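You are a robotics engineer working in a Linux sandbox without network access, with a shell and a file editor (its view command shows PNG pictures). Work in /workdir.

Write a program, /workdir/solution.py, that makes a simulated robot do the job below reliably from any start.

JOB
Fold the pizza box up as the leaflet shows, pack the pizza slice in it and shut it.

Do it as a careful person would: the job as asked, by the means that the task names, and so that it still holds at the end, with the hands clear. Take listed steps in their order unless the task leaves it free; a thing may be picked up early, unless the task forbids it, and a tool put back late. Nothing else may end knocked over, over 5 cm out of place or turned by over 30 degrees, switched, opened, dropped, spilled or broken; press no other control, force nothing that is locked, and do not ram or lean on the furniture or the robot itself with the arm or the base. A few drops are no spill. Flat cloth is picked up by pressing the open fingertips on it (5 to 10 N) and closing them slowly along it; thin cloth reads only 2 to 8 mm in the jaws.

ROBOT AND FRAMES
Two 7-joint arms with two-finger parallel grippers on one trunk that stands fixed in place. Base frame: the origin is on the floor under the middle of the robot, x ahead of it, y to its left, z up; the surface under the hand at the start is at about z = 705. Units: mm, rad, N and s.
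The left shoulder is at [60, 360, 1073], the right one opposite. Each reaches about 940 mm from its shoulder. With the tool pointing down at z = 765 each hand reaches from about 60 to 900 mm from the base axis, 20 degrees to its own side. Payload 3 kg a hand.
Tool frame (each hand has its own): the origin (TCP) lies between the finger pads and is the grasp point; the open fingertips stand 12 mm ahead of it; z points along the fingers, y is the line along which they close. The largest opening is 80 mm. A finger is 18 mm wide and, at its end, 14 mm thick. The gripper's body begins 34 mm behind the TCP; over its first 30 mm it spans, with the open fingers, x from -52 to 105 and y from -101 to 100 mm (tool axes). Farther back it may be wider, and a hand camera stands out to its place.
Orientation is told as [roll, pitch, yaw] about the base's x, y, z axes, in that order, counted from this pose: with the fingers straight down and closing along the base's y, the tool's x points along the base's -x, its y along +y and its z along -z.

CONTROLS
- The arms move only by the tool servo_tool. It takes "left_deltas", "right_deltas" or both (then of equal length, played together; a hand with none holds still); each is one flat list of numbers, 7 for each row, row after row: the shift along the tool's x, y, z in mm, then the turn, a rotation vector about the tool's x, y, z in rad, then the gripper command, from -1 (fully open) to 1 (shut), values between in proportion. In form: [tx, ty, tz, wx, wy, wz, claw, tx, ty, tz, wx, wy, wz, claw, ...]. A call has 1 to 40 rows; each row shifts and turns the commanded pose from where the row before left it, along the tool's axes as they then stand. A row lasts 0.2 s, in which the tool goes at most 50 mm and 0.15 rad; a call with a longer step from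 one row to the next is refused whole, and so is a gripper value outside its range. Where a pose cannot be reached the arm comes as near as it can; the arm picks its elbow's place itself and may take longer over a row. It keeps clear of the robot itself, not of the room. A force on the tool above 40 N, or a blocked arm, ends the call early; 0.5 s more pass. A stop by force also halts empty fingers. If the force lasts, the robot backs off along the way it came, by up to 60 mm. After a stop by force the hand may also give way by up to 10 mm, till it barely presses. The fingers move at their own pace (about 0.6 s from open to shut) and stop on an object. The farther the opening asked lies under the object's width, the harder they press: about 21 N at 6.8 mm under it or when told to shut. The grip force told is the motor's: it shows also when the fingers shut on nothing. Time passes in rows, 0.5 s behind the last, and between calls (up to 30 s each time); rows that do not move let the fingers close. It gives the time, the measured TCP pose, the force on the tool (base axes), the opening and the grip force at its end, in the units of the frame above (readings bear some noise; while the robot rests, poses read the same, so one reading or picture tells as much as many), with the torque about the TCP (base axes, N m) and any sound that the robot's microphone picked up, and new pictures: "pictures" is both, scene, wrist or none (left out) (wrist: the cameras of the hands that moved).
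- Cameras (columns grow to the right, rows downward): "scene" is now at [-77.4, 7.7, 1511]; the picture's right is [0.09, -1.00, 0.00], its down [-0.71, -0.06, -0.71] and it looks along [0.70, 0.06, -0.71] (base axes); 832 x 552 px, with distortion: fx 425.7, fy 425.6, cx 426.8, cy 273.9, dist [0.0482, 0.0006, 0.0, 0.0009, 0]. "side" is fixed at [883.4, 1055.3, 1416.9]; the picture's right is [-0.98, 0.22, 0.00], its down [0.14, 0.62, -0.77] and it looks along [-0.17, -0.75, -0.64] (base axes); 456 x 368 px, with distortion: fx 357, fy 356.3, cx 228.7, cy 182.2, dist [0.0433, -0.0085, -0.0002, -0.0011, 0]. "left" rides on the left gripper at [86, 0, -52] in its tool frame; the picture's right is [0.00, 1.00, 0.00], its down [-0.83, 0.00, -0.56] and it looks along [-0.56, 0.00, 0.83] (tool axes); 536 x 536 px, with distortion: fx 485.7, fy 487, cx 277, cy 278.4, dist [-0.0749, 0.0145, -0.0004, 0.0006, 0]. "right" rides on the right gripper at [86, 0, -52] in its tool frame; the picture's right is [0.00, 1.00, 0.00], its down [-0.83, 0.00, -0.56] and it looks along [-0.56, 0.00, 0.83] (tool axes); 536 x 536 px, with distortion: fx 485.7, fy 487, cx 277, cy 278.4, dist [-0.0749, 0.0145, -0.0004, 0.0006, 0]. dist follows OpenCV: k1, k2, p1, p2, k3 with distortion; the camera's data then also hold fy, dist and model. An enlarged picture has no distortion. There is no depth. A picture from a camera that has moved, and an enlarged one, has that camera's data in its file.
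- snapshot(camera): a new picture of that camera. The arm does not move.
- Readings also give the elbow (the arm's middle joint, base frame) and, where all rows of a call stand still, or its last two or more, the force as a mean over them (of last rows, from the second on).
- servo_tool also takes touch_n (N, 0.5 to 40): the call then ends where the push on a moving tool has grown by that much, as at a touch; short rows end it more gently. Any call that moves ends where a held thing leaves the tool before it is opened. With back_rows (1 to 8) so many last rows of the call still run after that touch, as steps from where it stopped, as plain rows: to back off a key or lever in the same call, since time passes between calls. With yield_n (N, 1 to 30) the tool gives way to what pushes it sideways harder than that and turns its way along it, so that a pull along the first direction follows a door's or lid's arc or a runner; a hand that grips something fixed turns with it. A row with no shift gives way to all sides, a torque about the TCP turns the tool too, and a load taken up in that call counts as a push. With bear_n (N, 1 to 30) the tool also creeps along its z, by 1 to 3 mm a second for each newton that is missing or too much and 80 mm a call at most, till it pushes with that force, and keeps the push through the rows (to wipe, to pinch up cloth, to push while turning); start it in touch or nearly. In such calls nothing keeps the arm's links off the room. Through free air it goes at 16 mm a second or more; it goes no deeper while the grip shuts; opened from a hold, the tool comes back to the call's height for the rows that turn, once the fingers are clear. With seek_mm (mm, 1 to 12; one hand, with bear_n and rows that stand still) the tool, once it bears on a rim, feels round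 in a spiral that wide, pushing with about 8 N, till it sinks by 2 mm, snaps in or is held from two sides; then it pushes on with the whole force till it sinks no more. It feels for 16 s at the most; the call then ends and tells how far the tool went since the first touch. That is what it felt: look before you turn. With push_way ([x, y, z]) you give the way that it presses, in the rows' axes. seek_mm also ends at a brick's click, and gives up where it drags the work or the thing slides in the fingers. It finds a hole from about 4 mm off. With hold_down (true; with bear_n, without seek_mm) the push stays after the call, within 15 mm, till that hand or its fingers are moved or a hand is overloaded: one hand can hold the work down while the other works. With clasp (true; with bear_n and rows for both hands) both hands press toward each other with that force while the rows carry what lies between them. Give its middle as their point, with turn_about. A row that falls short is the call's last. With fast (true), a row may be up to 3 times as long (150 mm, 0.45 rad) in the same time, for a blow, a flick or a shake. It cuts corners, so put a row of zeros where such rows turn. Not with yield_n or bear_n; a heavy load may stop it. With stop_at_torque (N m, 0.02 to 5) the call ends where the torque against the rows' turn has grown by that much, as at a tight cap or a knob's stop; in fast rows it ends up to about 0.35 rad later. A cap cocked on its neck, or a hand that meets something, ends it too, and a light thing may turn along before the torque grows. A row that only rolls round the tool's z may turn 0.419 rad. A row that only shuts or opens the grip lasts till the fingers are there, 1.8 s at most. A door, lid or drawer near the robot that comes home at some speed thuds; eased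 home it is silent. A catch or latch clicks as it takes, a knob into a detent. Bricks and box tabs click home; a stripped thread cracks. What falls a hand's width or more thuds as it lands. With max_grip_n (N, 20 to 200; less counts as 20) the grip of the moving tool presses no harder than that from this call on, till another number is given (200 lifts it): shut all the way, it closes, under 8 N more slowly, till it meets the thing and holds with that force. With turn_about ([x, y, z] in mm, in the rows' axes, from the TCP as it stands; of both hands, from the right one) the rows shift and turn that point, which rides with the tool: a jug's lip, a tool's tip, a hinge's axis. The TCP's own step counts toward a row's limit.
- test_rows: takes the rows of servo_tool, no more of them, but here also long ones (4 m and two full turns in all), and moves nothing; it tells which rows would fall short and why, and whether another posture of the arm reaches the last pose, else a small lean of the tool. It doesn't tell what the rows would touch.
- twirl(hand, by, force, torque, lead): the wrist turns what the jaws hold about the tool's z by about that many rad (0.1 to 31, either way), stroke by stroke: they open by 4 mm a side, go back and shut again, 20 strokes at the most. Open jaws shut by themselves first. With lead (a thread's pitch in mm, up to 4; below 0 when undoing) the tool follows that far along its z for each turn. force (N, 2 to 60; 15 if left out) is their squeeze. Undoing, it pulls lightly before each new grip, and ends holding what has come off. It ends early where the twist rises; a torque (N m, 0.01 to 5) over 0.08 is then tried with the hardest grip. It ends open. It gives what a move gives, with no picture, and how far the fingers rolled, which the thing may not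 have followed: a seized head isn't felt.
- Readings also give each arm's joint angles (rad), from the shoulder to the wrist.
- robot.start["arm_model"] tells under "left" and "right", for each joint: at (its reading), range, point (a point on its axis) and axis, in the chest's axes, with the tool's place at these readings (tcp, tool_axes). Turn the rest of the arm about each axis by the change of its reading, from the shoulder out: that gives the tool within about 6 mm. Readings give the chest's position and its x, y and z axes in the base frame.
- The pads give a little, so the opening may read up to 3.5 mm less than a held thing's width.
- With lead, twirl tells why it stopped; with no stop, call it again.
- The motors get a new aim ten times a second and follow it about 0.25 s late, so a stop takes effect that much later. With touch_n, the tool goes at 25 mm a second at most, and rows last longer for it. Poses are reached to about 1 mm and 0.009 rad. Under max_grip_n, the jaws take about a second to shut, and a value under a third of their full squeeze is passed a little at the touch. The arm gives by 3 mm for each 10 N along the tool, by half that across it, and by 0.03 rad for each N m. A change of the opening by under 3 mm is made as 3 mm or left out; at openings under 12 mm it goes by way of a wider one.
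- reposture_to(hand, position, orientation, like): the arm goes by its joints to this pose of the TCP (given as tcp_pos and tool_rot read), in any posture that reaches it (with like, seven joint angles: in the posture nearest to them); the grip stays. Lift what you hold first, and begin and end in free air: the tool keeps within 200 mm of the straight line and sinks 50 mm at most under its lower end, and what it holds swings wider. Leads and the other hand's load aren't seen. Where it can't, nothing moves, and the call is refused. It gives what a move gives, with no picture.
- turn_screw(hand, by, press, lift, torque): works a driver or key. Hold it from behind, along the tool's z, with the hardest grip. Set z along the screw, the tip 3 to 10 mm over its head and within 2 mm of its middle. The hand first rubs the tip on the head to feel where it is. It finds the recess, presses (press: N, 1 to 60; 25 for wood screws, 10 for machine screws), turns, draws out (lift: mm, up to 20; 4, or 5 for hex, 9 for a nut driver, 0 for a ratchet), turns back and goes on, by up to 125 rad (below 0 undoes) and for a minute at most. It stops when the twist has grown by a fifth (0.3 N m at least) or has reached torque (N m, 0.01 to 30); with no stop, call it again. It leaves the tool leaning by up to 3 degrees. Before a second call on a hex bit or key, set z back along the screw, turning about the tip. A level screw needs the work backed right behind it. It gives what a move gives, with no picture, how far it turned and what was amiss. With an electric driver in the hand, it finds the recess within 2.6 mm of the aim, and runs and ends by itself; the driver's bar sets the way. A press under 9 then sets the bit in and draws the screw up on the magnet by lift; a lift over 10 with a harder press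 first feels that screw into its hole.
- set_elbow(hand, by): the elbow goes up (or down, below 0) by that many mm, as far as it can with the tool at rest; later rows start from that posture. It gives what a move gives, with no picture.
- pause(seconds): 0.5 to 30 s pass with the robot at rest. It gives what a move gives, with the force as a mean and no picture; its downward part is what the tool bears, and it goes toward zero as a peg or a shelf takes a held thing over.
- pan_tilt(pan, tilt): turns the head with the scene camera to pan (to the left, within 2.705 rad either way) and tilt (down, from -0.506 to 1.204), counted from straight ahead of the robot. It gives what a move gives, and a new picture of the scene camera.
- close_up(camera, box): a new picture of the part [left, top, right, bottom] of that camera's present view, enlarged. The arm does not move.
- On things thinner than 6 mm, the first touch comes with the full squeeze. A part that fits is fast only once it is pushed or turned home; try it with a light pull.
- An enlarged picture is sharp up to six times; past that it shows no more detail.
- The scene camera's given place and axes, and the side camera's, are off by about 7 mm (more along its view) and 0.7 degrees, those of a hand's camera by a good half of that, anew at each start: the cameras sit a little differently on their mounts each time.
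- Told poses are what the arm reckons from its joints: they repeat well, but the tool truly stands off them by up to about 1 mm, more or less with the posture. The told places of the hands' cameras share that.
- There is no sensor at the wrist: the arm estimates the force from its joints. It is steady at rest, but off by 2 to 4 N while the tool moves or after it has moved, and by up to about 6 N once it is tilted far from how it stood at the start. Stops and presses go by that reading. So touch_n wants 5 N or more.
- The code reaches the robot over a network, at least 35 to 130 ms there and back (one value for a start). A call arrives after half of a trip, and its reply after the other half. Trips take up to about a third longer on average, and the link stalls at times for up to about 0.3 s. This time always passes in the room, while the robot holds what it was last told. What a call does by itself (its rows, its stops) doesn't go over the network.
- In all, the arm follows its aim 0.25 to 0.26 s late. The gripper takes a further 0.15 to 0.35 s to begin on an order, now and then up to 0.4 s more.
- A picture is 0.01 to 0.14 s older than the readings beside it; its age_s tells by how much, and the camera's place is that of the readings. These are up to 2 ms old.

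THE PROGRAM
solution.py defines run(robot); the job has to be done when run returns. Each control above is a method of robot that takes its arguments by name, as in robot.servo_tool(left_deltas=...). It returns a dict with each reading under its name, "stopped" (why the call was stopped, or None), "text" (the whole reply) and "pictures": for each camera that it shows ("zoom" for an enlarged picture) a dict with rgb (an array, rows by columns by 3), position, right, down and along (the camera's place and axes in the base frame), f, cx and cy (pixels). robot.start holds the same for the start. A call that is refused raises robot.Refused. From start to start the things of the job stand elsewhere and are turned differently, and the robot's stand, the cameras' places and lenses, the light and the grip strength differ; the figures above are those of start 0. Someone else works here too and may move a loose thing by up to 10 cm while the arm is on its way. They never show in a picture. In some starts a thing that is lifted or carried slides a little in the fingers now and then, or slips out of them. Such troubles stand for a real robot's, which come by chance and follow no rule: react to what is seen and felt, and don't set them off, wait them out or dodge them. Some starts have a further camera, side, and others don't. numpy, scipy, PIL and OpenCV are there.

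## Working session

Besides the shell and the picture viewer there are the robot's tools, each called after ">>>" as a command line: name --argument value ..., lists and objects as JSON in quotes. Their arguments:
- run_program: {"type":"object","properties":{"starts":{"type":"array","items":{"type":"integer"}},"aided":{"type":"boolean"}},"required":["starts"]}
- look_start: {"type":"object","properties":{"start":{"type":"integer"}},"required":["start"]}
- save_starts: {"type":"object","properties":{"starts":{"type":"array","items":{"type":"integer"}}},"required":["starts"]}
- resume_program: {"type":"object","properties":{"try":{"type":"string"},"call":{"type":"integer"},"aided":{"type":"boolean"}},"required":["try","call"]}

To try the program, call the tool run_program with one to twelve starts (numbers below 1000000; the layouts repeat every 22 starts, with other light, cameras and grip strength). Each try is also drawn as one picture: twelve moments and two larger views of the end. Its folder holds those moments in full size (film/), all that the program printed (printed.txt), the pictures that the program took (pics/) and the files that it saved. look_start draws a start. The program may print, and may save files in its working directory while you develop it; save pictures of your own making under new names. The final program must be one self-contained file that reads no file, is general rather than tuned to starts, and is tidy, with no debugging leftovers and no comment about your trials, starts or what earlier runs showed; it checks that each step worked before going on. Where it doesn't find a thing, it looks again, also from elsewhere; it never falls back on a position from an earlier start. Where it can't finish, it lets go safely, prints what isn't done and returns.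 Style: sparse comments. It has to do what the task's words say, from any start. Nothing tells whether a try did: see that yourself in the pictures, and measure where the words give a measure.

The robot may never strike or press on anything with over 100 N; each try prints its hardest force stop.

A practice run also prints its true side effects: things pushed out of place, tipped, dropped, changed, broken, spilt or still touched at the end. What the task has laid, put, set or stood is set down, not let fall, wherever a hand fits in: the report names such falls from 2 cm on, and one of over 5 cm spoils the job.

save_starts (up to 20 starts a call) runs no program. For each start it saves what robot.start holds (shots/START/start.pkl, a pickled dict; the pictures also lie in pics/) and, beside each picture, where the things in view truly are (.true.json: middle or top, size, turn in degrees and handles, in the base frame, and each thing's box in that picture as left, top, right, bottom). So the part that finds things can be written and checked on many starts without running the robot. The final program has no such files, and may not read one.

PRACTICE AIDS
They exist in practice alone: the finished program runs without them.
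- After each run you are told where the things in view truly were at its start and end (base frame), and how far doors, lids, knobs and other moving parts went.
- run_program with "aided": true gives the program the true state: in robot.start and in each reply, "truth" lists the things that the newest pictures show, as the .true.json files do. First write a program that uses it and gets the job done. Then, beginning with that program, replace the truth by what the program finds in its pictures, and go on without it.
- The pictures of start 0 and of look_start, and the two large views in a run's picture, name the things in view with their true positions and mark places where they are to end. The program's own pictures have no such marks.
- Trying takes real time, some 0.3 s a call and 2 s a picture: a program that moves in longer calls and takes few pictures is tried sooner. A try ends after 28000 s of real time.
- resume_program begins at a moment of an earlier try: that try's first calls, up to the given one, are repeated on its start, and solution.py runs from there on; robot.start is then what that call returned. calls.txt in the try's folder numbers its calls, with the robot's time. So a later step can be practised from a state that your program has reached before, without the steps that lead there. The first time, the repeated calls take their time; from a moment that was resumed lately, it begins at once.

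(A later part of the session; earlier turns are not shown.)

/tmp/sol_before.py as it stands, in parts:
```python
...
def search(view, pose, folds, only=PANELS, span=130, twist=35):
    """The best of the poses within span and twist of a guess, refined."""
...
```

```bash
cd /workdir; cat src/c_rig.py; sed -n 315,356p src/d_job.py; cat src/dbg.py; cat dev/m2.py
```

```text
# ---------------------------------------------------------------- moving

TCP, TIP = vec(0, 0, 0), vec(0, 0, 12)
LENS, GAZE = vec(86, 0, -52), vec(-0.56, 0, 0.83)
OPEN = 80


class Aim(NamedTuple):
    """A pose of the TCP, with the opening to ask for and the length of the rows that lead there."""
    place: np.ndarray
    axes: np.ndarray
    gap: float = None
    step: float = 40

    def but(self, up=0, **changes):
        return self._replace(place=self.place + up * Z, **changes)

    def at_least(self, height):
        return self.but(up=max(0, TABLE + height - self.place[2]), step=40)

    def heading(self, hand):
        """The yaw, counted within the range of that arm's wrist."""
        x, y = self.place[:2] - SHOULDER[hand]
        least = np.degrees(np.arctan2(y, x)) - (225 if hand == 'left' else 135)
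        z, w = Rotation.from_matrix(self.axes @ DOWN).as_quat()[2:]
        return (np.degrees(2 * np.arctan2(z, w)) - least) % 360 + least


def twist(start, end):
    return Rotation.from_matrix(start.axes.T @ end.axes).as_rotvec()


def elbow_motion(model, joints, hand):
    """How far the elbow is swung outward, and the joint motion that swings it on with the tool at rest."""
    R, t, points, axes = np.eye(3), np.zeros(3), [], []
    for point, axis, change in zip(np.array(model['point']), np.array(model['axis']), joints - model['at']):
        points.append(R @ point + t)
        axes.append(R @ axis)
        Q = turn(*axis * np.degrees(change))
        R, t = R @ Q, t + R @ (point - Q @ point)
    points, axes = np.array(points), np.array(axes)
    line, elbow = points[4] - points[0], points[3] - points[0]
    line *= (-1 if hand == 'left' else 1) / np.linalg.norm(line)
    motion = np.linalg.svd(np.c_[np.cross(points, axes) / 300, axes].T)[2][-1]
    shift = motion[:3] @ np.cross(axes[:3], points[3] - points[:3])
    outward = np.cross(line, Z)
    swivel = np.degrees(np.arctan2(elbow @ outward, elbow @ np.cross(outward, line)))
    return swivel, motion * np.sign(shift @ np.cross(line, elbow))


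class Rig:
    """Leads the hands along lists of aims, given in the frame of the box."""

    def __init__(self, robot):
        self.robot, self.now = robot, robot.start
        self.pose = None
        self.aim = {hand: self.measured(hand).but(gap=min(self.gap(hand), OPEN)) for hand in HANDS}
        self.strained = set()
        self.swivel = {'left': 36, 'right': 14}
        self.clicks = 0

    def measured(self, hand):
        R = Rotation.from_euler('xyz', self.now[hand + '_tool_rot']).as_matrix() @ DOWN
        return Aim(vec(*self.now[hand + '_tcp_pos']), R)

    def sync(self, hand):
        self.aim[hand] = self.measured(hand).but(gap=self.aim[hand].gap)

    def gap(self, hand):
        return self.now[hand + '_finger_gap']

    def tip(self, hand, tool=TIP):
        (B, o), now = frame(self.pose), self.measured(hand)
        return B.T @ (now.place + now.axes @ tool - o)

    def force(self, hand):
        return frame(self.pose)[0].T @ self.now[hand + '_contact_force']

    def at(self, point, R, tool=TIP, pose=None, **how):
        """The aim that puts a point of the tool on a point of the box (or of the thing at pose)."""
        B, o = frame(self.pose if pose is None else pose)
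        return Aim(o + B @ (point - R @ tool), B @ R, **how)

    def rows(self, hand, way):
        rows = [self.aim[hand]]
        for aim in way:
            last = rows[-1]
            shift, w = aim.place - last.place, twist(last, aim)
            count = np.ceil(max(np.linalg.norm(shift) / aim.step, np.linalg.norm(w) / 0.13, 1) - 1e-6)
            gap = last.gap if aim.gap is None else aim.gap
            rows += [Aim(last.place + s * shift, last.axes @ turn(*np.degrees(s * w)), gap)
                     for s in np.arange(1, count + 1) / count]
        return rows[1:]

    def play(self, ways, may_slip=False, **options):
        rows = {hand: self.rows(hand, way) for hand, way in ways.items()}
        count = max(map(len, rows.values()))
        for first in range(0, count, 40):
            before, deltas = dict(self.aim), {hand + '_deltas': [] for hand in rows}
            for i in range(first, min(first + 40, count)):
                for hand in rows:
                    last, aim = before[hand], rows[hand][min(i, len(rows[hand]) - 1)]
                    row = *last.axes.T @ (aim.place - last.place), *twist(last, aim), 1 - aim.gap / 40
                    deltas[hand + '_deltas'] += map(float, row)
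                    before[hand] = aim
            self.now = self.robot.servo_tool(**deltas, pictures='none', **options)
            self.aim = before
            self.clicks += self.now['text'].count('click')
            short = max(np.linalg.norm(self.measured(hand).place - self.aim[hand].place) for hand in rows)
            stretched = 'out of reach' in self.now['text']
            if self.now['stopped'] or stretched or 'bear_n' in options:
                for hand in rows:
                    self.sync(hand)
                    self.strained.add(hand)
            if self.now['stopped']:
                if may_slip and 'held thing' in self.now['text']:
                    return
                raise Trouble(self.now['stopped'])
            if stretched and short > 8 and 'bear_n' not in options:
                raise Trouble('the arm does not reach')

    def move(self, hand, *way, **options):
        self.play({hand: way}, **options)

    def pause(self, seconds):
        self.now = self.robot.pause(seconds=seconds)

    def keep_elbow(self, hand):
        """The arms do not avoid each other; with the elbows out, their forearms stay apart."""
        model, joints = self.robot.start['arm_model'][hand], np.array(self.now[hand + '_joint angles'])
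        way = self.swivel[hand] - elbow_motion(model, joints, hand)[0]
        if -25 < way < 12 or joints[1] < 0.2:  # drawn in, the shoulder would turn the wrong way round
            return
        low, high = np.array(model['range']).T
        path = []
        for _ in range(120):
            swivel, motion = elbow_motion(model, joints, hand)
            joints = joints + 0.04 * np.sign(way) * motion
            if way * (self.swivel[hand] - swivel) < 0 or (joints < low).any() or (joints > high).any():
                break
            path.append(joints)
        place = {'position': self.now[hand + '_tcp_pos'], 'orientation': self.now[hand + '_tool_rot']}
        for joints in path[::-20][::-1]:
            self.now = self.robot.reposture_to(hand=hand, like=joints.tolist(), **place)
            self.sync(hand)

    def swing(self, hand, goal, height=150):
        """Up, over and round to above a goal, no lower than height."""
        if hand in self.strained:
            start = self.aim[hand].but(up=25, step=13)
            self.move(hand, start, start.at_least(height))
            self.sync(hand)
        start, goal = self.aim[hand].at_least(height), goal.at_least(height)
        a, b = start.heading(hand), goal.heading(hand)
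        between = [Aim(start.place + s * (goal.place - start.place), ori(a + s * (b - a)), goal.gap)
                   for s in np.linspace(0, 1, int(abs(b - a) // 100) + 2)[1:-1]]
        self.move(hand, start, *between, goal)
        if hand in self.strained:
            self.sync(hand)
            self.strained.discard(hand)
        self.keep_elbow(hand)

    def bear(self, hand, force, rows=12, **options):
        self.move(hand, *[self.aim[hand]] * rows, bear_n=force, **options)

    def bear_down(self, hand, force, stay):
        self.bear(hand, force, 8, hold_down=stay, push_way=(-self.aim[hand].axes[2]).tolist())

    def press(self, hand, point, R, force, gap=OPEN, stay=True):
        """Put the fingertips on the card and bear down."""
        lowest = 8 * abs(R[2, 0]) + (gap / 2 + 13) * abs(R[2, 1])
        spot = self.at(point + lowest * Z, R, gap=gap)
        self.swing(hand, spot.but(up=100))
        self.move(hand, spot.but(up=12, step=25), spot.but(up=1, step=5))
        self.bear_down(hand, force, stay)
        if abs(self.tip(hand)[2] - lowest - point[2]) > 5:
            raise Trouble('the fingers did not come to rest on the card')

    def pinch(self, hand, grip, opening, thickness=(1.2, 5)):
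        """Come down astride a standing panel and shut the jaws on it."""
        self.swing(hand, grip.but(up=45, gap=opening), 110)
        self.move(hand, grip.but(up=45, step=40), grip.but(step=20), grip.but(gap=0), max_grip_n=20)
        self.move(hand, *[grip] * 3)
        if not thickness[0] < self.gap(hand) < thickness[1]:
            raise Trouble('the jaws did not close on the card')

    def let_go(self, hand, opening, rise=50):
        here = self.aim[hand].but(gap=opening)
        self.move(hand, *[here] * 3, here.but(up=rise))
            self.expect(name, lookout, 16)
        self.push(lookout[0], name, *pushing)

    def expect(self, name, lookout, least):
        self.see(lookout, **{name: self.folds[name]})
        if self.folds[name] < least:
            raise Trouble(f'the panel has stayed at {self.folds[name]:.0f} degrees')

    def fold_side(self, name):
        self.hold(ON_INNER, 25)
        self.stand_up(name, FROM_BEHIND, 138, 6, 24)
        self.folds.update({name + '_front': -11, name + '_back': -11})  # bent out by the floor
        self.see(FROM_BEHIND)

    def fold_ear(self, name, held_at, yaw, to):
        self.hold(held_at, 12)
        hand = OTHER[held_at[0]]
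        side, hinge = PANELS[name][:2]
        grip = vec(*np.sign(hinge) * (127.5, 114.7), 1.5)
        held = placed(name, {side: 90})[0].T @ ori(yaw)

        def at(angle, upright=89):
            R, t = placed(name, {side: upright, name: angle})
            return self.at(R @ grip + t, R @ held, TCP)

        start, rest = self.folds[name], 0.6 * to
        self.pinch(hand, at(start, self.folds[side]), 40)
        self.move(hand, at(start), *map(at, np.linspace(start, to, 20)))
        self.pause(8)
        self.folds[name] = rest
        self.move(hand, *map(at, np.linspace(to, rest, 8)), at(rest, self.folds[side]))
        self.let_go(hand, 24)

    def raise_front(self):
        """Stand the inner wall up, then pull the front wall up by it."""
        self.hold(ON_LID, 22)
        if not self.folds['top']:
            self.see(AT_INNER)
        self.stand_up('top', AT_INNER, 140, 8)
        self.see(AT_INNER)
        held = placed('inner', {'top': 90})[0].T @ ori(0)



# ================================================================ test only
import pickle, sys
np.set_printoptions(suppress=True)
TRUE={'left side':'near','right side':'far','left front ear':'near_front','left back ear':'near_back','right front ear':'far_front','right back ear':'far_back','front wall':'front','wall top':'top','inner wall':'inner','back wall':'back','lid':'lid','lid flap':'flap','left lid wing':'near_wing','right lid wing':'far_wing'}
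OPT=dict(last=99,fix=False,trace=(9,16),state=None)
def true_state(r):
    T={t['name']:t for t in r.get('truth') or []}; a={TRUE[n[10:]]:t['now'] for n,t in T.items() if n[10:] in TRUE and 'now' in t}
    P=[(vec(*PANELS[TRUE[n[10:]]][1]),vec(*t['pivot'][:2])) for n,t in T.items() if n[10:] in TRUE and (TRUE[n[10:]] in('near','far','front','back') or (TRUE[n[10:]] in('lid','flap') and abs(a.get('back',99))+abs(a.get('lid',99))<5))]
    pose=None
    if 'pizza box' in T: P.append((vec(0,0),vec(*T['pizza box']['centre'][:2])))
    if len(P)>1:
        X,Y=np.array([p[0] for p in P]),np.array([p[1] for p in P]); x,y=X-X.mean(0),Y-Y.mean(0)
        w=np.degrees(np.arctan2((x[:,0]*y[:,1]-x[:,1]*y[:,0]).sum(),(x*y).sum())); pose=vec(*Y.mean(0)-turn(0,0,w)[:2,:2]@X.mean(0),w)
    return T,a,pose
def f1(x): return ','.join(f'{v:.1f}' for v in x)
class Proxy:
    def __init__(s,r): s.r=r; s.start=r.start; s.Refused=r.Refused; s.n=0; s.log=open('log.txt','w'); s.tr=open('trace.txt','w'); s.trace=False; s.said={}; s.angles={}; s.shot=r.start
    def note(s,*x): print(*x,file=s.tr,flush=True)
    def __getattr__(s,name):
        def call(**k):
            if s.trace and name=='servo_tool': k['pictures']='both'
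            r=getattr(s.r,name)(**k); s.n+=1; s.shot=r if name=='snapshot' else s.shot; s.log.write(r['text']+'\n\n'); s.log.flush()
            f=sys._getframe(1); N=[]
            while f:
                if f.f_code.co_name not in('play','move','<lambda>','attempt','run','<module>','main'): N.append(f.f_code.co_name)
                f=f.f_back
            ex=' | '.join(l for l in r['text'].split('\n') if not l.startswith(('t:','left','right_','right joints','chest','head','stops so')))
            T,a,p=true_state(r); new={n:v for n,v in a.items() if abs(v-s.said.get(n,0))>1.5}; s.said.update(new); s.angles.update(a)
            hs=[h for h in HANDS if h+'_deltas' in k] ; j=s.job
            s.note(s.n,r.get('t',''),name[:4],'<'.join(N[:2]),*[f"{h[0]} tip {f1(frame(j.pose)[0].T@(vec(*r[h+'_tcp_pos'])+Rotation.from_euler('xyz',r[h+'_tool_rot']).as_matrix()@DOWN@TIP-frame(j.pose)[1]))} F {f1(frame(j.pose)[0].T@r[h+'_contact_force'])} g {r[h+'_finger_gap']} {r[h+'_gripper_force']}N" for h in hs],*[f'{n}={v:.0f}' for n,v in new.items()],'' if p is None else '@'+f1(p),'!'+ex[:150] if ex.strip() and name!='snapshot' else '')
            return r
        return call
class Job(Job):
    def __init__(s,robot):
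        robot=Proxy(robot); robot.job=s; super().__init__(robot); s.k=0
        if OPT['state']:
            s.__dict__.update(eval(OPT['state'],dict(array=np.array,np=np))); s.holding=globals().get(s.holding or ''); s.strained=set(HANDS); s.last_look=None
    def steps(s):
        def wrap(i,f):
            def g():
                s.robot.trace=i in OPT['trace']; print(f'[{i}]',end=' '); s.robot.note('STEP',i)
                st={k:getattr(s,k) for k in('pose','mounts','folds','plate','edge','swivel','clicks')}; st['holding']=next((k for k,v in globals().items() if v is s.holding and v is not None),None); st['first']=i
                print(i,s.robot.n,s.now['t'],repr(st).replace('\n',''),file=open('states.txt','a'))
                f()
            return g
        return [(n,wrap(i,f)) for i,(n,f) in enumerate(super().steps())][getattr(s,'first',0):OPT['last']+1]
    def view(s,hand):
        v=super().view(hand); s.k+=1; T,a,p=true_state(s.robot.shot)
        pickle.dump(dict(pic=s.robot.shot['pictures'][hand],hand=hand,mount=s.mounts[hand],pose=s.pose,holding=s.holding and s.holding[0],folds=dict(s.folds),look=s.last_look,T=T,a=a,p=p,by=sys._getframe(2).f_code.co_name,n=s.robot.n),open(f'v{s.robot.n:03d}.pkl','wb'))
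        return v
    def off(s,p): return f1([*(frame(p)[0].T[:2,:2]@(s.pose-p)[:2]),s.pose[2]-p[2]]) if p is not None else '?'
    def see(s,lookout,**ranges):
        v=super().see(lookout,**ranges); T,a,p=true_state(s.robot.shot); a=s.robot.angles
        tr={n:a.get(n,0)+(a.get('inner',0) if n=='top' else 0.7*(a.get('lid',0)-s.folds['lid']) if n=='back' else 0) for n in ranges}
        txt=' '.join(f"{n}={s.folds[n]:.0f}/{tr[n]:.0f}" for n in ranges)+f' ({s.off(p)} q{agreement(v,s.pose,s.folds):.1f})'
        print(txt,end=' '); s.robot.note('  SEE',txt)
        if OPT['fix']:
            for n in ranges:
                if abs(tr[n]-s.folds[n])>8: s.folds[n]=tr[n]
            if p is not None and s.mounts['left'].any() and (np.hypot(*(s.pose-p)[:2])>5 or abs(s.pose[2]-p[2])>2): s.pose=p
        return v
    def watch(s):
        try: super().watch()
        finally: T,a,p=true_state(s.robot.shot); print(f'W({s.off(p)})',end=' '); s.robot.note('  WATCH',s.off(p))
    def survey(s):
        super().survey(); T=true_state(s.robot.shot)[0]; print('edge',round(s.edge),'plate',s.plate.round(),T.get('pizza plate',{}).get('centre'),end=' ')
    def calibrate(s):
        super().calibrate(); print('cal',s.off(true_state(s.robot.shot)[2]),'at',s.pose.round(),end=' '); s.robot.note(s.mounts)
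import sys,glob
from PIL import Image, ImageDraw
d=sys.argv[1]; a,b=int(sys.argv[2]),int(sys.argv[3]); S=int(sys.argv[4]) if len(sys.argv)>4 else 260
fs=[f for f in sorted(glob.glob(d+'/pics/*.png')) if a<=int(f.split('/')[-1][:3])<=b and ('left' in f or 'right' in f)]
n=1600//S; W=Image.new('RGB',(n*S,-(-len(fs)//n)*S))
for i,f in enumerate(fs):
    im=Image.open(f).convert('RGB').resize((S,S),Image.LANCZOS); ImageDraw.Draw(im).text((5,5),f.split('/')[-1][:-4],fill=(0,255,255)); W.paste(im,(i%n*S,i//n*S))
W.save(sys.argv[5] if len(sys.argv)>5 else '/tmp/c.png'); print(len(fs))
```

View /workdir/runs/070_start222/film.png

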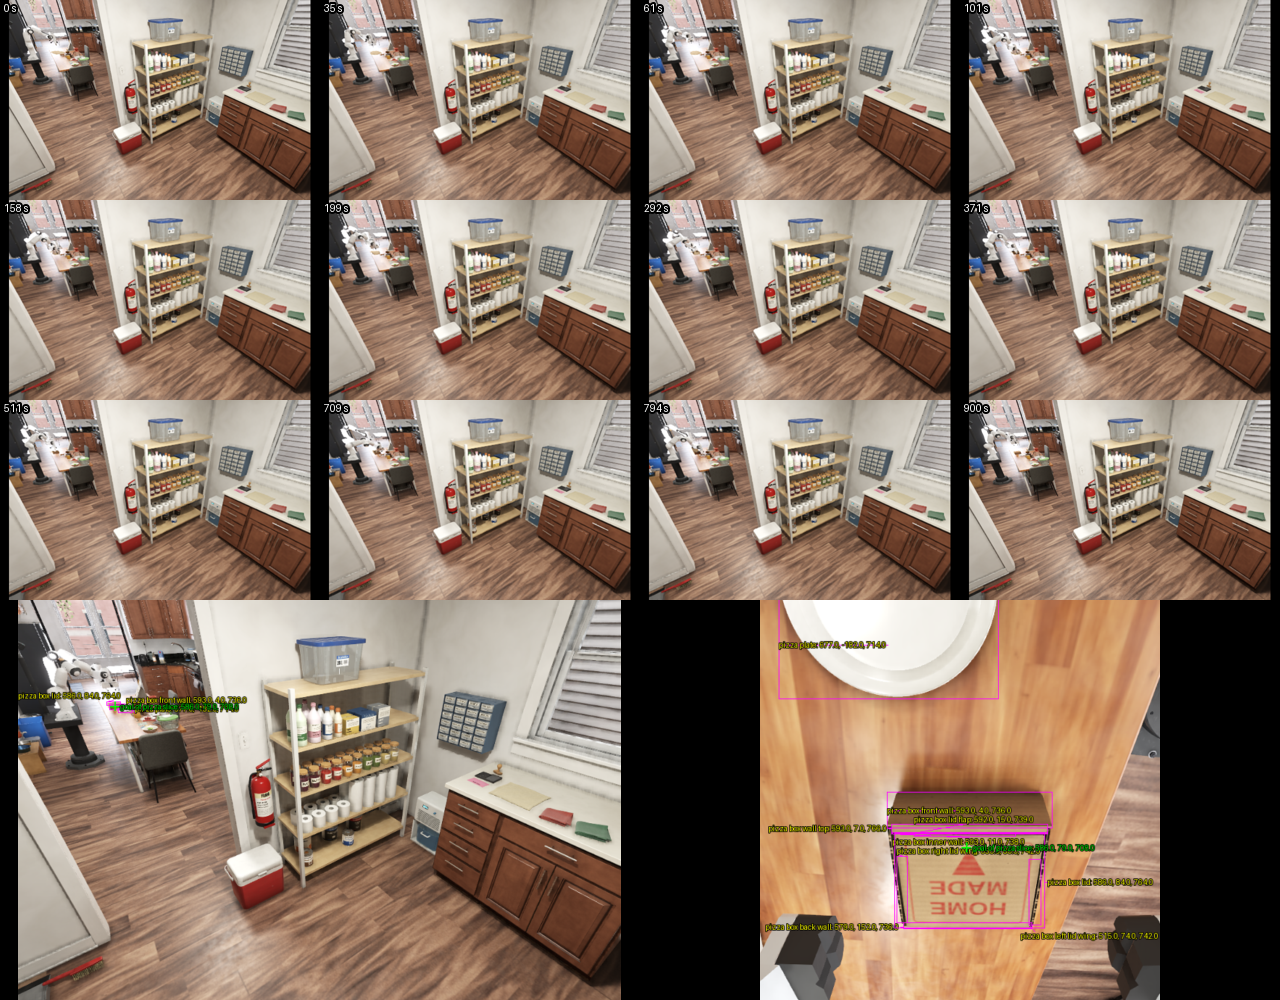

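```bash
cd /workdir; for d in runs/06[2-9]_start*; do [ -f $d/trace.txt ] || continue; python3 - $d <<'E'
import sys,re
d=sys.argv[1]; step=None; top=inner=None; out=[]; clicks=0
for l in open(d+'/trace.txt'):
    if l.startswith('STEP'):
        s=int(l.split()[1])
        if s in(9,10,11,14,15,16): out.append(f'{s}:{top}/{inner}')
        continue
    if 'SEE' in l: continue
    m=re.search(r' top=(-?\d+)',l); top=m.group(1) if m else top
    m=re.search(r' inner=(-?\d+)',l); inner=m.group(1) if m else inner
    clicks+=l.count('click')
print(d[5:],*out,f'end {top}/{inner}','clicks',clicks)
E
done
```

```text
063_start10 9:10/49 10:88/92 11:86/94 14:86/94 15:86/94 16:86/94 end 86/94 clicks 2
063_start155 9:10/50 10:89/91 11:86/91 14:86/91 15:86/91 16:86/91 end 86/91 clicks 2
063_start156 9:60/4 10:90/90 11:90/90 14:90/90 15:92/88 16:92/88 16:92/88 end 92/88 clicks 2
063_start158 9:57/3 10:89/90 11:89/90 14:89/90 15:94/85 16:94/85 end 94/85 clicks 2
063_start165 9:59/3 10:90/90 11:90/90 14:90/90 15:90/90 16:90/90 end 90/90 clicks 2
063_start168 9:8/52 10:89/92 11:86/93 14:86/93 15:86/93 16:86/93 end 86/93 clicks 2
063_start169 9:9/50 10:89/92 11:86/93 14:86/93 15:86/93 16:86/93 end 86/93 clicks 2
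063_start170 9:11/50 10:88/92 11:86/92 14:86/93 15:86/93 16:86/93 end 86/93 clicks 2
063_start172 9:9/51 10:88/92 11:86/94 14:86/94 15:86/94 16:86/94 end 86/94 clicks 2
063_start173 9:61/4 10:90/90 11:90/90 14:90/90 15:91/88 16:91/88 end 91/88 clicks 2
063_start175 9:6/54 10:89/91 11:87/91 14:87/91 15:87/91 16:87/91 end 87/91 clicks 2
063_start8 9:61/3 10:89/90 11:89/90 14:89/90 15:91/88 16:91/88 end 91/88 clicks 2
069_start201 9:9/52 10:89/92 11:86/93 14:86/93 15:86/93 16:86/93 end 86/93 clicks 2
069_start207 9:58/4 10:90/89 11:90/89 14:90/89 15:90/89 16:90/89 end 90/89 clicks 2
069_start209 9:6/53 10:89/92 11:87/92 14:87/92 15:87/92 16:87/92 end 87/92 clicks 2
069_start210 9:60/2 10:90/90 11:90/90 14:90/90 15:90/90 16:90/90 end 90/90 clicks 2
069_start212 9:-0/60 10:88/92 11:86/94 14:86/94 15:86/94 16:86/94 end 85/94 clicks 2
069_start213 9:60/4 10:89/90 11:89/90 14:89/90 15:89/90 16:89/90 end 89/90 clicks 2
069_start214 9:4/56 10:88/92 11:86/94 14:85/94 15:85/94 16:85/94 end 85/94 clicks 2
069_start215 9:61/5 10:90/90 11:90/90 14:90/90 15:90/90 16:90/90 end 90/90 clicks 2
069_start216 9:60/3 10:90/90 11:90/90 14:90/90 15:90/90 16:90/90 end 90/90 clicks 2
069_start217 9:12/50 10:89/92 11:86/92 14:86/94 15:86/94 16:86/94 end 86/94 clicks 2
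069_start218 9:6/55 10:89/92 11:86/93 14:86/93 15:86/93 16:86/93 end 86/93 clicks 2
069_start219 9:62/0 10:91/89 11:91/89 14:91/89 15:91/89 16:91/89 end 91/89 clicks 2
```

```bash
cd /workdir; awk '/^STEP 9/,/^STEP 10/' runs/069_start214/trace.txt | cut -c1-230; ls runs/070_start222/pics | tr '\n' ' '; cat runs/070_start222/calls.txt | sed -n 165,260p | tr '\n' ';'
```

```text
STEP 9
164 425.6 serv swing<roll_inner r tip 0.3,-164.2,122.7 F -0.0,-2.8,-0.5 g 44.8 0.1N @540.9,201.0,-2.2 
165 427.5 serv roll_inner<g r tip -0.2,-149.3,70.3 F -1.2,-2.6,0.4 g 44.8 0.1N @540.9,200.9,-2.1 
166 430.1 serv roll_inner<g r tip -0.4,-108.3,54.7 F 0.4,-5.3,2.3 g 44.8 0.5N top=8 inner=85 front=56 @540.9,200.9,-2.1 
167 431.7 serv roll_inner<g r tip -0.5,-84.5,58.2 F -1.7,-3.4,1.5 g 44.8 0.1N inner=82 front=72 far_front=88 @540.8,200.8,-2.1 
168 433.3 serv roll_inner<g r tip -0.3,-63.7,60.3 F -0.6,-5.5,-0.5 g 44.8 1.6N inner=74 front=86 near_front=89 far_front=89 @540.8,200.8,-2.1 
169 434.7 serv roll_inner<g r tip -1.1,-57.8,59.1 F -0.2,-3.7,0.5 g 44.8 1.0N inner=88 @540.8,200.8,-2.1 
170 435.9 serv roll_inner<g r tip -1.1,-56.6,53.8 F 1.3,0.3,1.6 g 44.8 0.2N inner=103 top=10 @540.8,200.8,-2.1 
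171 438.9 serv bear<roll_inner r tip -0.9,-56.3,29.6 F 2.7,-0.5,2.7 g 44.8 0.5N inner=123 front=89 top=12 @540.8,200.8,-2.1 
172 441.9 serv bear<roll_inner r tip -1.0,-53.9,21.7 F -3.1,-0.7,16.6 g 44.8 0.8N front=90 @540.8,200.8,-2.1 
173 442.7 serv roll_inner<g r tip -1.1,-55.2,22.2 F 3.2,4.7,-0.1 g 45.2 1.3N front=88 @540.8,200.8,-2.1 
174 445.1 serv roll_inner<g r tip -1.9,-63.7,21.1 F 2.7,15.5,0.8 g 38.4 38.6N inner=137 front=90 top=6 lid=11 back=-16 @539.8,196.6,-2.1 
175 446.5 serv roll_inner<g r tip -1.7,-64.7,21.2 F 3.1,13.2,2.1 g 38.4 37.9N @539.8,196.0,-2.3 
176 449.9 serv roll_inner<g r tip -0.2,-63.0,21.2 F 0.7,-2.1,-1.8 g 37.6 35.2N inner=140 top=4 lid=13 back=-18 far=89 @541.4,197.8,-1.9 
177 453.3 serv roll_inner<g r tip -0.3,-62.7,21.3 F -0.6,-1.5,-0.7 g 37.2 34.2N inner=143 top=0 back=-20 @541.4,198.6,-1.9 
178 457.2 serv roll_inner<g r tip 2.2,-68.1,22.1 F 0.4,-12.0,3.6 g 14.0 27.6N inner=128 top=42 lid=0 back=0 near=90 @543.2,201.0,-1.6 
179 460.7 serv roll_inner<g r tip 0.2,-73.5,22.4 F 0.5,-1.3,0.0 g 8.8 40.0N inner=120 top=60 lid=2 back=-3 far=90 @541.6,198.8,-1.9 
180 462.7 serv seat<roll_inner r tip -0.0,-71.6,21.7 F 1.4,2.2,1.2 g 13.2 1.9N inner=123 top=50 lid=4 back=-6 @541.6,199.0,-2.1 
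181 466.9 serv bear<seat r tip 1.9,-71.9,19.2 F -1.4,-3.1,21.2 g 13.6 6.4N inner=113 top=62 @541.8,199.2,-1.7 
182 468.2 serv seat<roll_inner r tip 1.5,-72.1,19.7 F 1.1,0.3,9.8 g 16.8 0.6N inner=116 top=57 back=-8 @541.8,199.2,-1.7 
183 469.6 serv roll_inner<g r tip 1.0,-72.5,19.5 F 3.0,-6.2,6.2 g 8.8 40.9N inner=121 lid=1 back=-2 @542.4,199.7,-1.9 
184 472.2 serv seat<roll_inner r tip -0.5,-72.6,19.7 F 2.7,0.1,5.6 g 10.4 0.1N top=58 lid=4 back=-5 @542.4,199.8,-1.9 
185 476.4 serv bear<seat r tip 0.6,-72.2,17.9 F -3.5,-8.9,26.2 g 9.2 35.2N inner=106 top=74 lid=2 back=-2 @542.6,199.8,-1.9 
186 477.7 serv seat<roll_inner r tip 0.2,-72.2,18.1 F 1.4,-1.1,8.2 g 14.4 0.1N @542.6,199.8,-1.9 
187 479.1 serv roll_inner<g r tip 0.1,-72.2,18.1 F 4.1,-2.3,1.6 g 9.2 41.5N @542.6,199.8,-1.9 
188 480.9 serv seat<roll_inner r tip -0.7,-72.1,19.0 F 1.1,-1.2,4.0 g 10.8 2.6N inner=113 top=66 lid=5 back=-7 far=89 @542.6,200.0,-1.7 
189 485.1 serv bear<seat r tip 0.1,-71.4,18.5 F -6.5,-8.3,26.5 g 12.0 6.3N inner=109 top=69 @542.8,200.0,-1.5 
190 486.4 serv seat<roll_inner r tip -0.4,-71.6,18.7 F 1.3,-1.9,9.1 g 14.8 0.6N @542.8,200.0,-1.5 
191 487.8 serv roll_inner<g r tip -0.4,-71.9,18.6 F 1.2,-3.7,3.9 g 9.2 41.2N inner=112 lid=2 back=-3 far_back=87 @542.9,200.0,-1.6 
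192 489.6 serv seat<roll_inner r tip -0.5,-72.2,18.8 F 1.6,-0.4,4.5 g 10.4 0.1N top=66 @542.8,200.0,-1.5 
193 493.8 serv bear<seat r tip 0.3,-70.7,17.4 F -5.4,-6.3,25.7 g 11.2 3.8N inner=100 top=80 @543.0,200.0,-1.5 !heard: click, click
194 495.1 serv seat<roll_inner r tip 0.1,-71.2,17.6 F 0.2,0.0,10.6 g 14.0 0.0N back=-4 @543.0,200.0,-1.5 
195 497.0 serv seat<roll_inner r tip -0.6,-71.9,17.6 F 1.8,-1.2,4.1 g 14.0 0.0N @543.0,200.0,-1.5 
196 501.2 serv bear<seat r tip 0.3,-69.1,16.1 F -4.1,-5.4,25.4 g 14.0 0.1N inner=92 top=88 lid=0 back=-0 @543.2,200.0,-1.6 
197 502.5 serv seat<roll_inner r tip -0.3,-70.3,16.8 F 0.0,-0.6,10.4 g 17.2 0.1N lid=4 back=-5 @543.2,200.0,-1.5 
198 505.1 serv let_go<roll_inner r tip -0.9,-72.5,82.9 F 1.3,1.1,-0.2 g 24.0 0.0N @543.2,200.0,-1.5 
199 506.5 serv swing<roll_inner r tip -0.1,-71.3,108.5 F 1.9,-0.2,-0.8 g 24.0 0.1N @543.1,200.0,-1.5 
200 508.0 serv swing<roll_inner r tip -0.3,-90.4,119.1 F 1.6,0.9,0.5 g 30.0 0.1N @543.1,200.0,-1.5 
201 508.9 repo keep_elbow<swing @543.1,200.0,-1.5 
202 510.4 repo keep_elbow<swing @543.1,200.0,-1.5 
STEP 10
000_left.json 000_left.png 000_right.json 000_right.png 000_scene.json 000_scene.png 000_side.json 000_side.png 001_left.json 001_left.png 003_right.json 003_right.png 006_left.json 006_left.png 026_left.json 026_left.png 031_left.json 031_left.png 034_left.json 034_left.png 039_left.json 039_left.png 043_right.json 043_right.png 045_right.json 045_right.png 048_right.json 048_right.png 053_left.json 053_left.png 073_left.json 073_left.png 085_left.json 085_left.png 110_left.json 110_left.png 122_left.json 122_left.png 170_right.json 170_right.png 189_right.json 189_right.png 197_right.json 197_right.png 244_left.json 244_left.png 246_left.json 246_left.png 255_left.json 255_left.png 257_left.json 257_left.png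 263_left.json 263_left.png 276_left.json 276_left.png 284_left.json 284_left.png 297_left.json 297_left.png 305_left.json 305_left.png 319_left.json 319_left.png 327_left.json 327_left.png 335_right.json 335_right.png 341_left.json 341_left.png 350_left.json 350_left.png 358_left.json 358_left.png 362_right.json 362_right.png 364_right.json 364_right.png 366_right.json 366_right.png 400_left.json 400_left.png 408_right.json 408_right.png 413_left.json 413_left.png 433_left.json 433_left.png 165 423.2 s pause;166 424.8 s servo_tool;167 426.6 s servo_tool;168 429.3 s servo_tool;169 430.7 s servo_tool;170 433.3 s servo_tool;171 434.9 s servo_tool;172 436.4 s servo_tool;173 437.8 s servo_tool;174 439.0 s servo_tool;175 442.0 s servo_tool;176 445.0 s servo_tool;177 445.8 s servo_tool;178 448.2 s servo_tool;179 449.6 s servo_tool;180 453.0 s servo_tool;181 456.9 s servo_tool;182 460.3 s servo_tool;183 463.7 s servo_tool;184 467.1 s servo_tool;185 468.9 s servo_tool;186 473.1 s servo_tool;187 473.9 s servo_tool;188 475.2 s servo_tool;189 479.7 s servo_tool;190 483.1 s servo_tool;191 485.3 s servo_tool;192 489.5 s servo_tool;193 490.8 s servo_tool;194 492.6 s servo_tool;195 496.8 s servo_tool;196 498.1 s servo_tool;197 500.9 s servo_tool;198 502.1 s servo_tool;199 503.6 s servo_tool;200 505.1 s reposture_to;201 506.7 s servo_tool;202 508.3 s servo_tool;203 508.4 s snapshot;204 510.2 s servo_tool;205 510.3 s snapshot;206 511.4 s servo_tool;207 514.4 s servo_tool;208 515.5 s servo_tool;209 518.1 s servo_tool;210 520.1 s servo_tool;211 521.5 s servo_tool;212 522.8 s reposture_to;213 522.9 s snapshot;214 524.6 s servo_tool;215 524.7 s snapshot;216 528.3 s servo_tool;217 529.5 s reposture_to;218 530.9 s reposture_to;219 533.1 s servo_tool;220 535.3 s servo_tool;221 535.4 s snapshot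;222 538.0 s servo_tool;223 540.8 s servo_tool;224 542.4 s servo_tool;225 543.4 s servo_tool;226 544.1 s servo_tool;227 544.9 s servo_tool;228 545.7 s servo_tool;229 546.5 s servo_tool;230 553.5 s servo_tool;231 556.0 s servo_tool;232 558.6 s servo_tool;233 558.7 s snapshot;234 561.6 s servo_tool;235 563.4 s servo_tool;236 570.6 s servo_tool;237 579.2 s pause;238 582.9 s servo_tool;239 585.4 s servo_tool;240 585.5 s snapshot;241 588.2 s servo_tool;242 591.0 s servo_tool;243 592.6 s servo_tool;244 593.6 s servo_tool;245 594.6 s servo_tool;246 595.6 s servo_tool;247 596.4 s servo_tool;248 597.4 s servo_tool;249 604.4 s servo_tool;250 606.8 s servo_tool;251 610.2 s servo_tool;252 610.3 s snapshot;253 613.0 s servo_tool;254 615.6 s servo_tool;255 622.8 s servo_tool;256 631.3 s pause;257 634.7 s servo_tool;258 637.3 s servo_tool;259 637.4 s snapshot;260 640.9 s servo_tool;
```

```bash
cd /workdir; cat > dev/m3.py <<'E'
import sys,glob
from PIL import Image, ImageDraw
ds=sorted(glob.glob(f'runs/{sys.argv[1]}_start*')); S=262; n=6
W=Image.new('RGB',(n*S,-(-len(ds)//n)*2*S))
for i,d in enumerate(ds):
    for j,h in enumerate(('right','left')):
        f=sorted(glob.glob(f'{d}/pics/*_{h}.png'))[-1]
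        im=Image.open(f).convert('RGB').crop((90,90,460,460)).resize((S,S),Image.LANCZOS); ImageDraw.Draw(im).text((5,5),d[9:]+' '+f.split('/')[-1][:-4],fill=(0,255,255)); W.paste(im,(i%n*S,(i//n*2+j)*S))
W.save('/tmp/c.png')
E
python3 dev/m3.py 070
```

```text
(no output)
```

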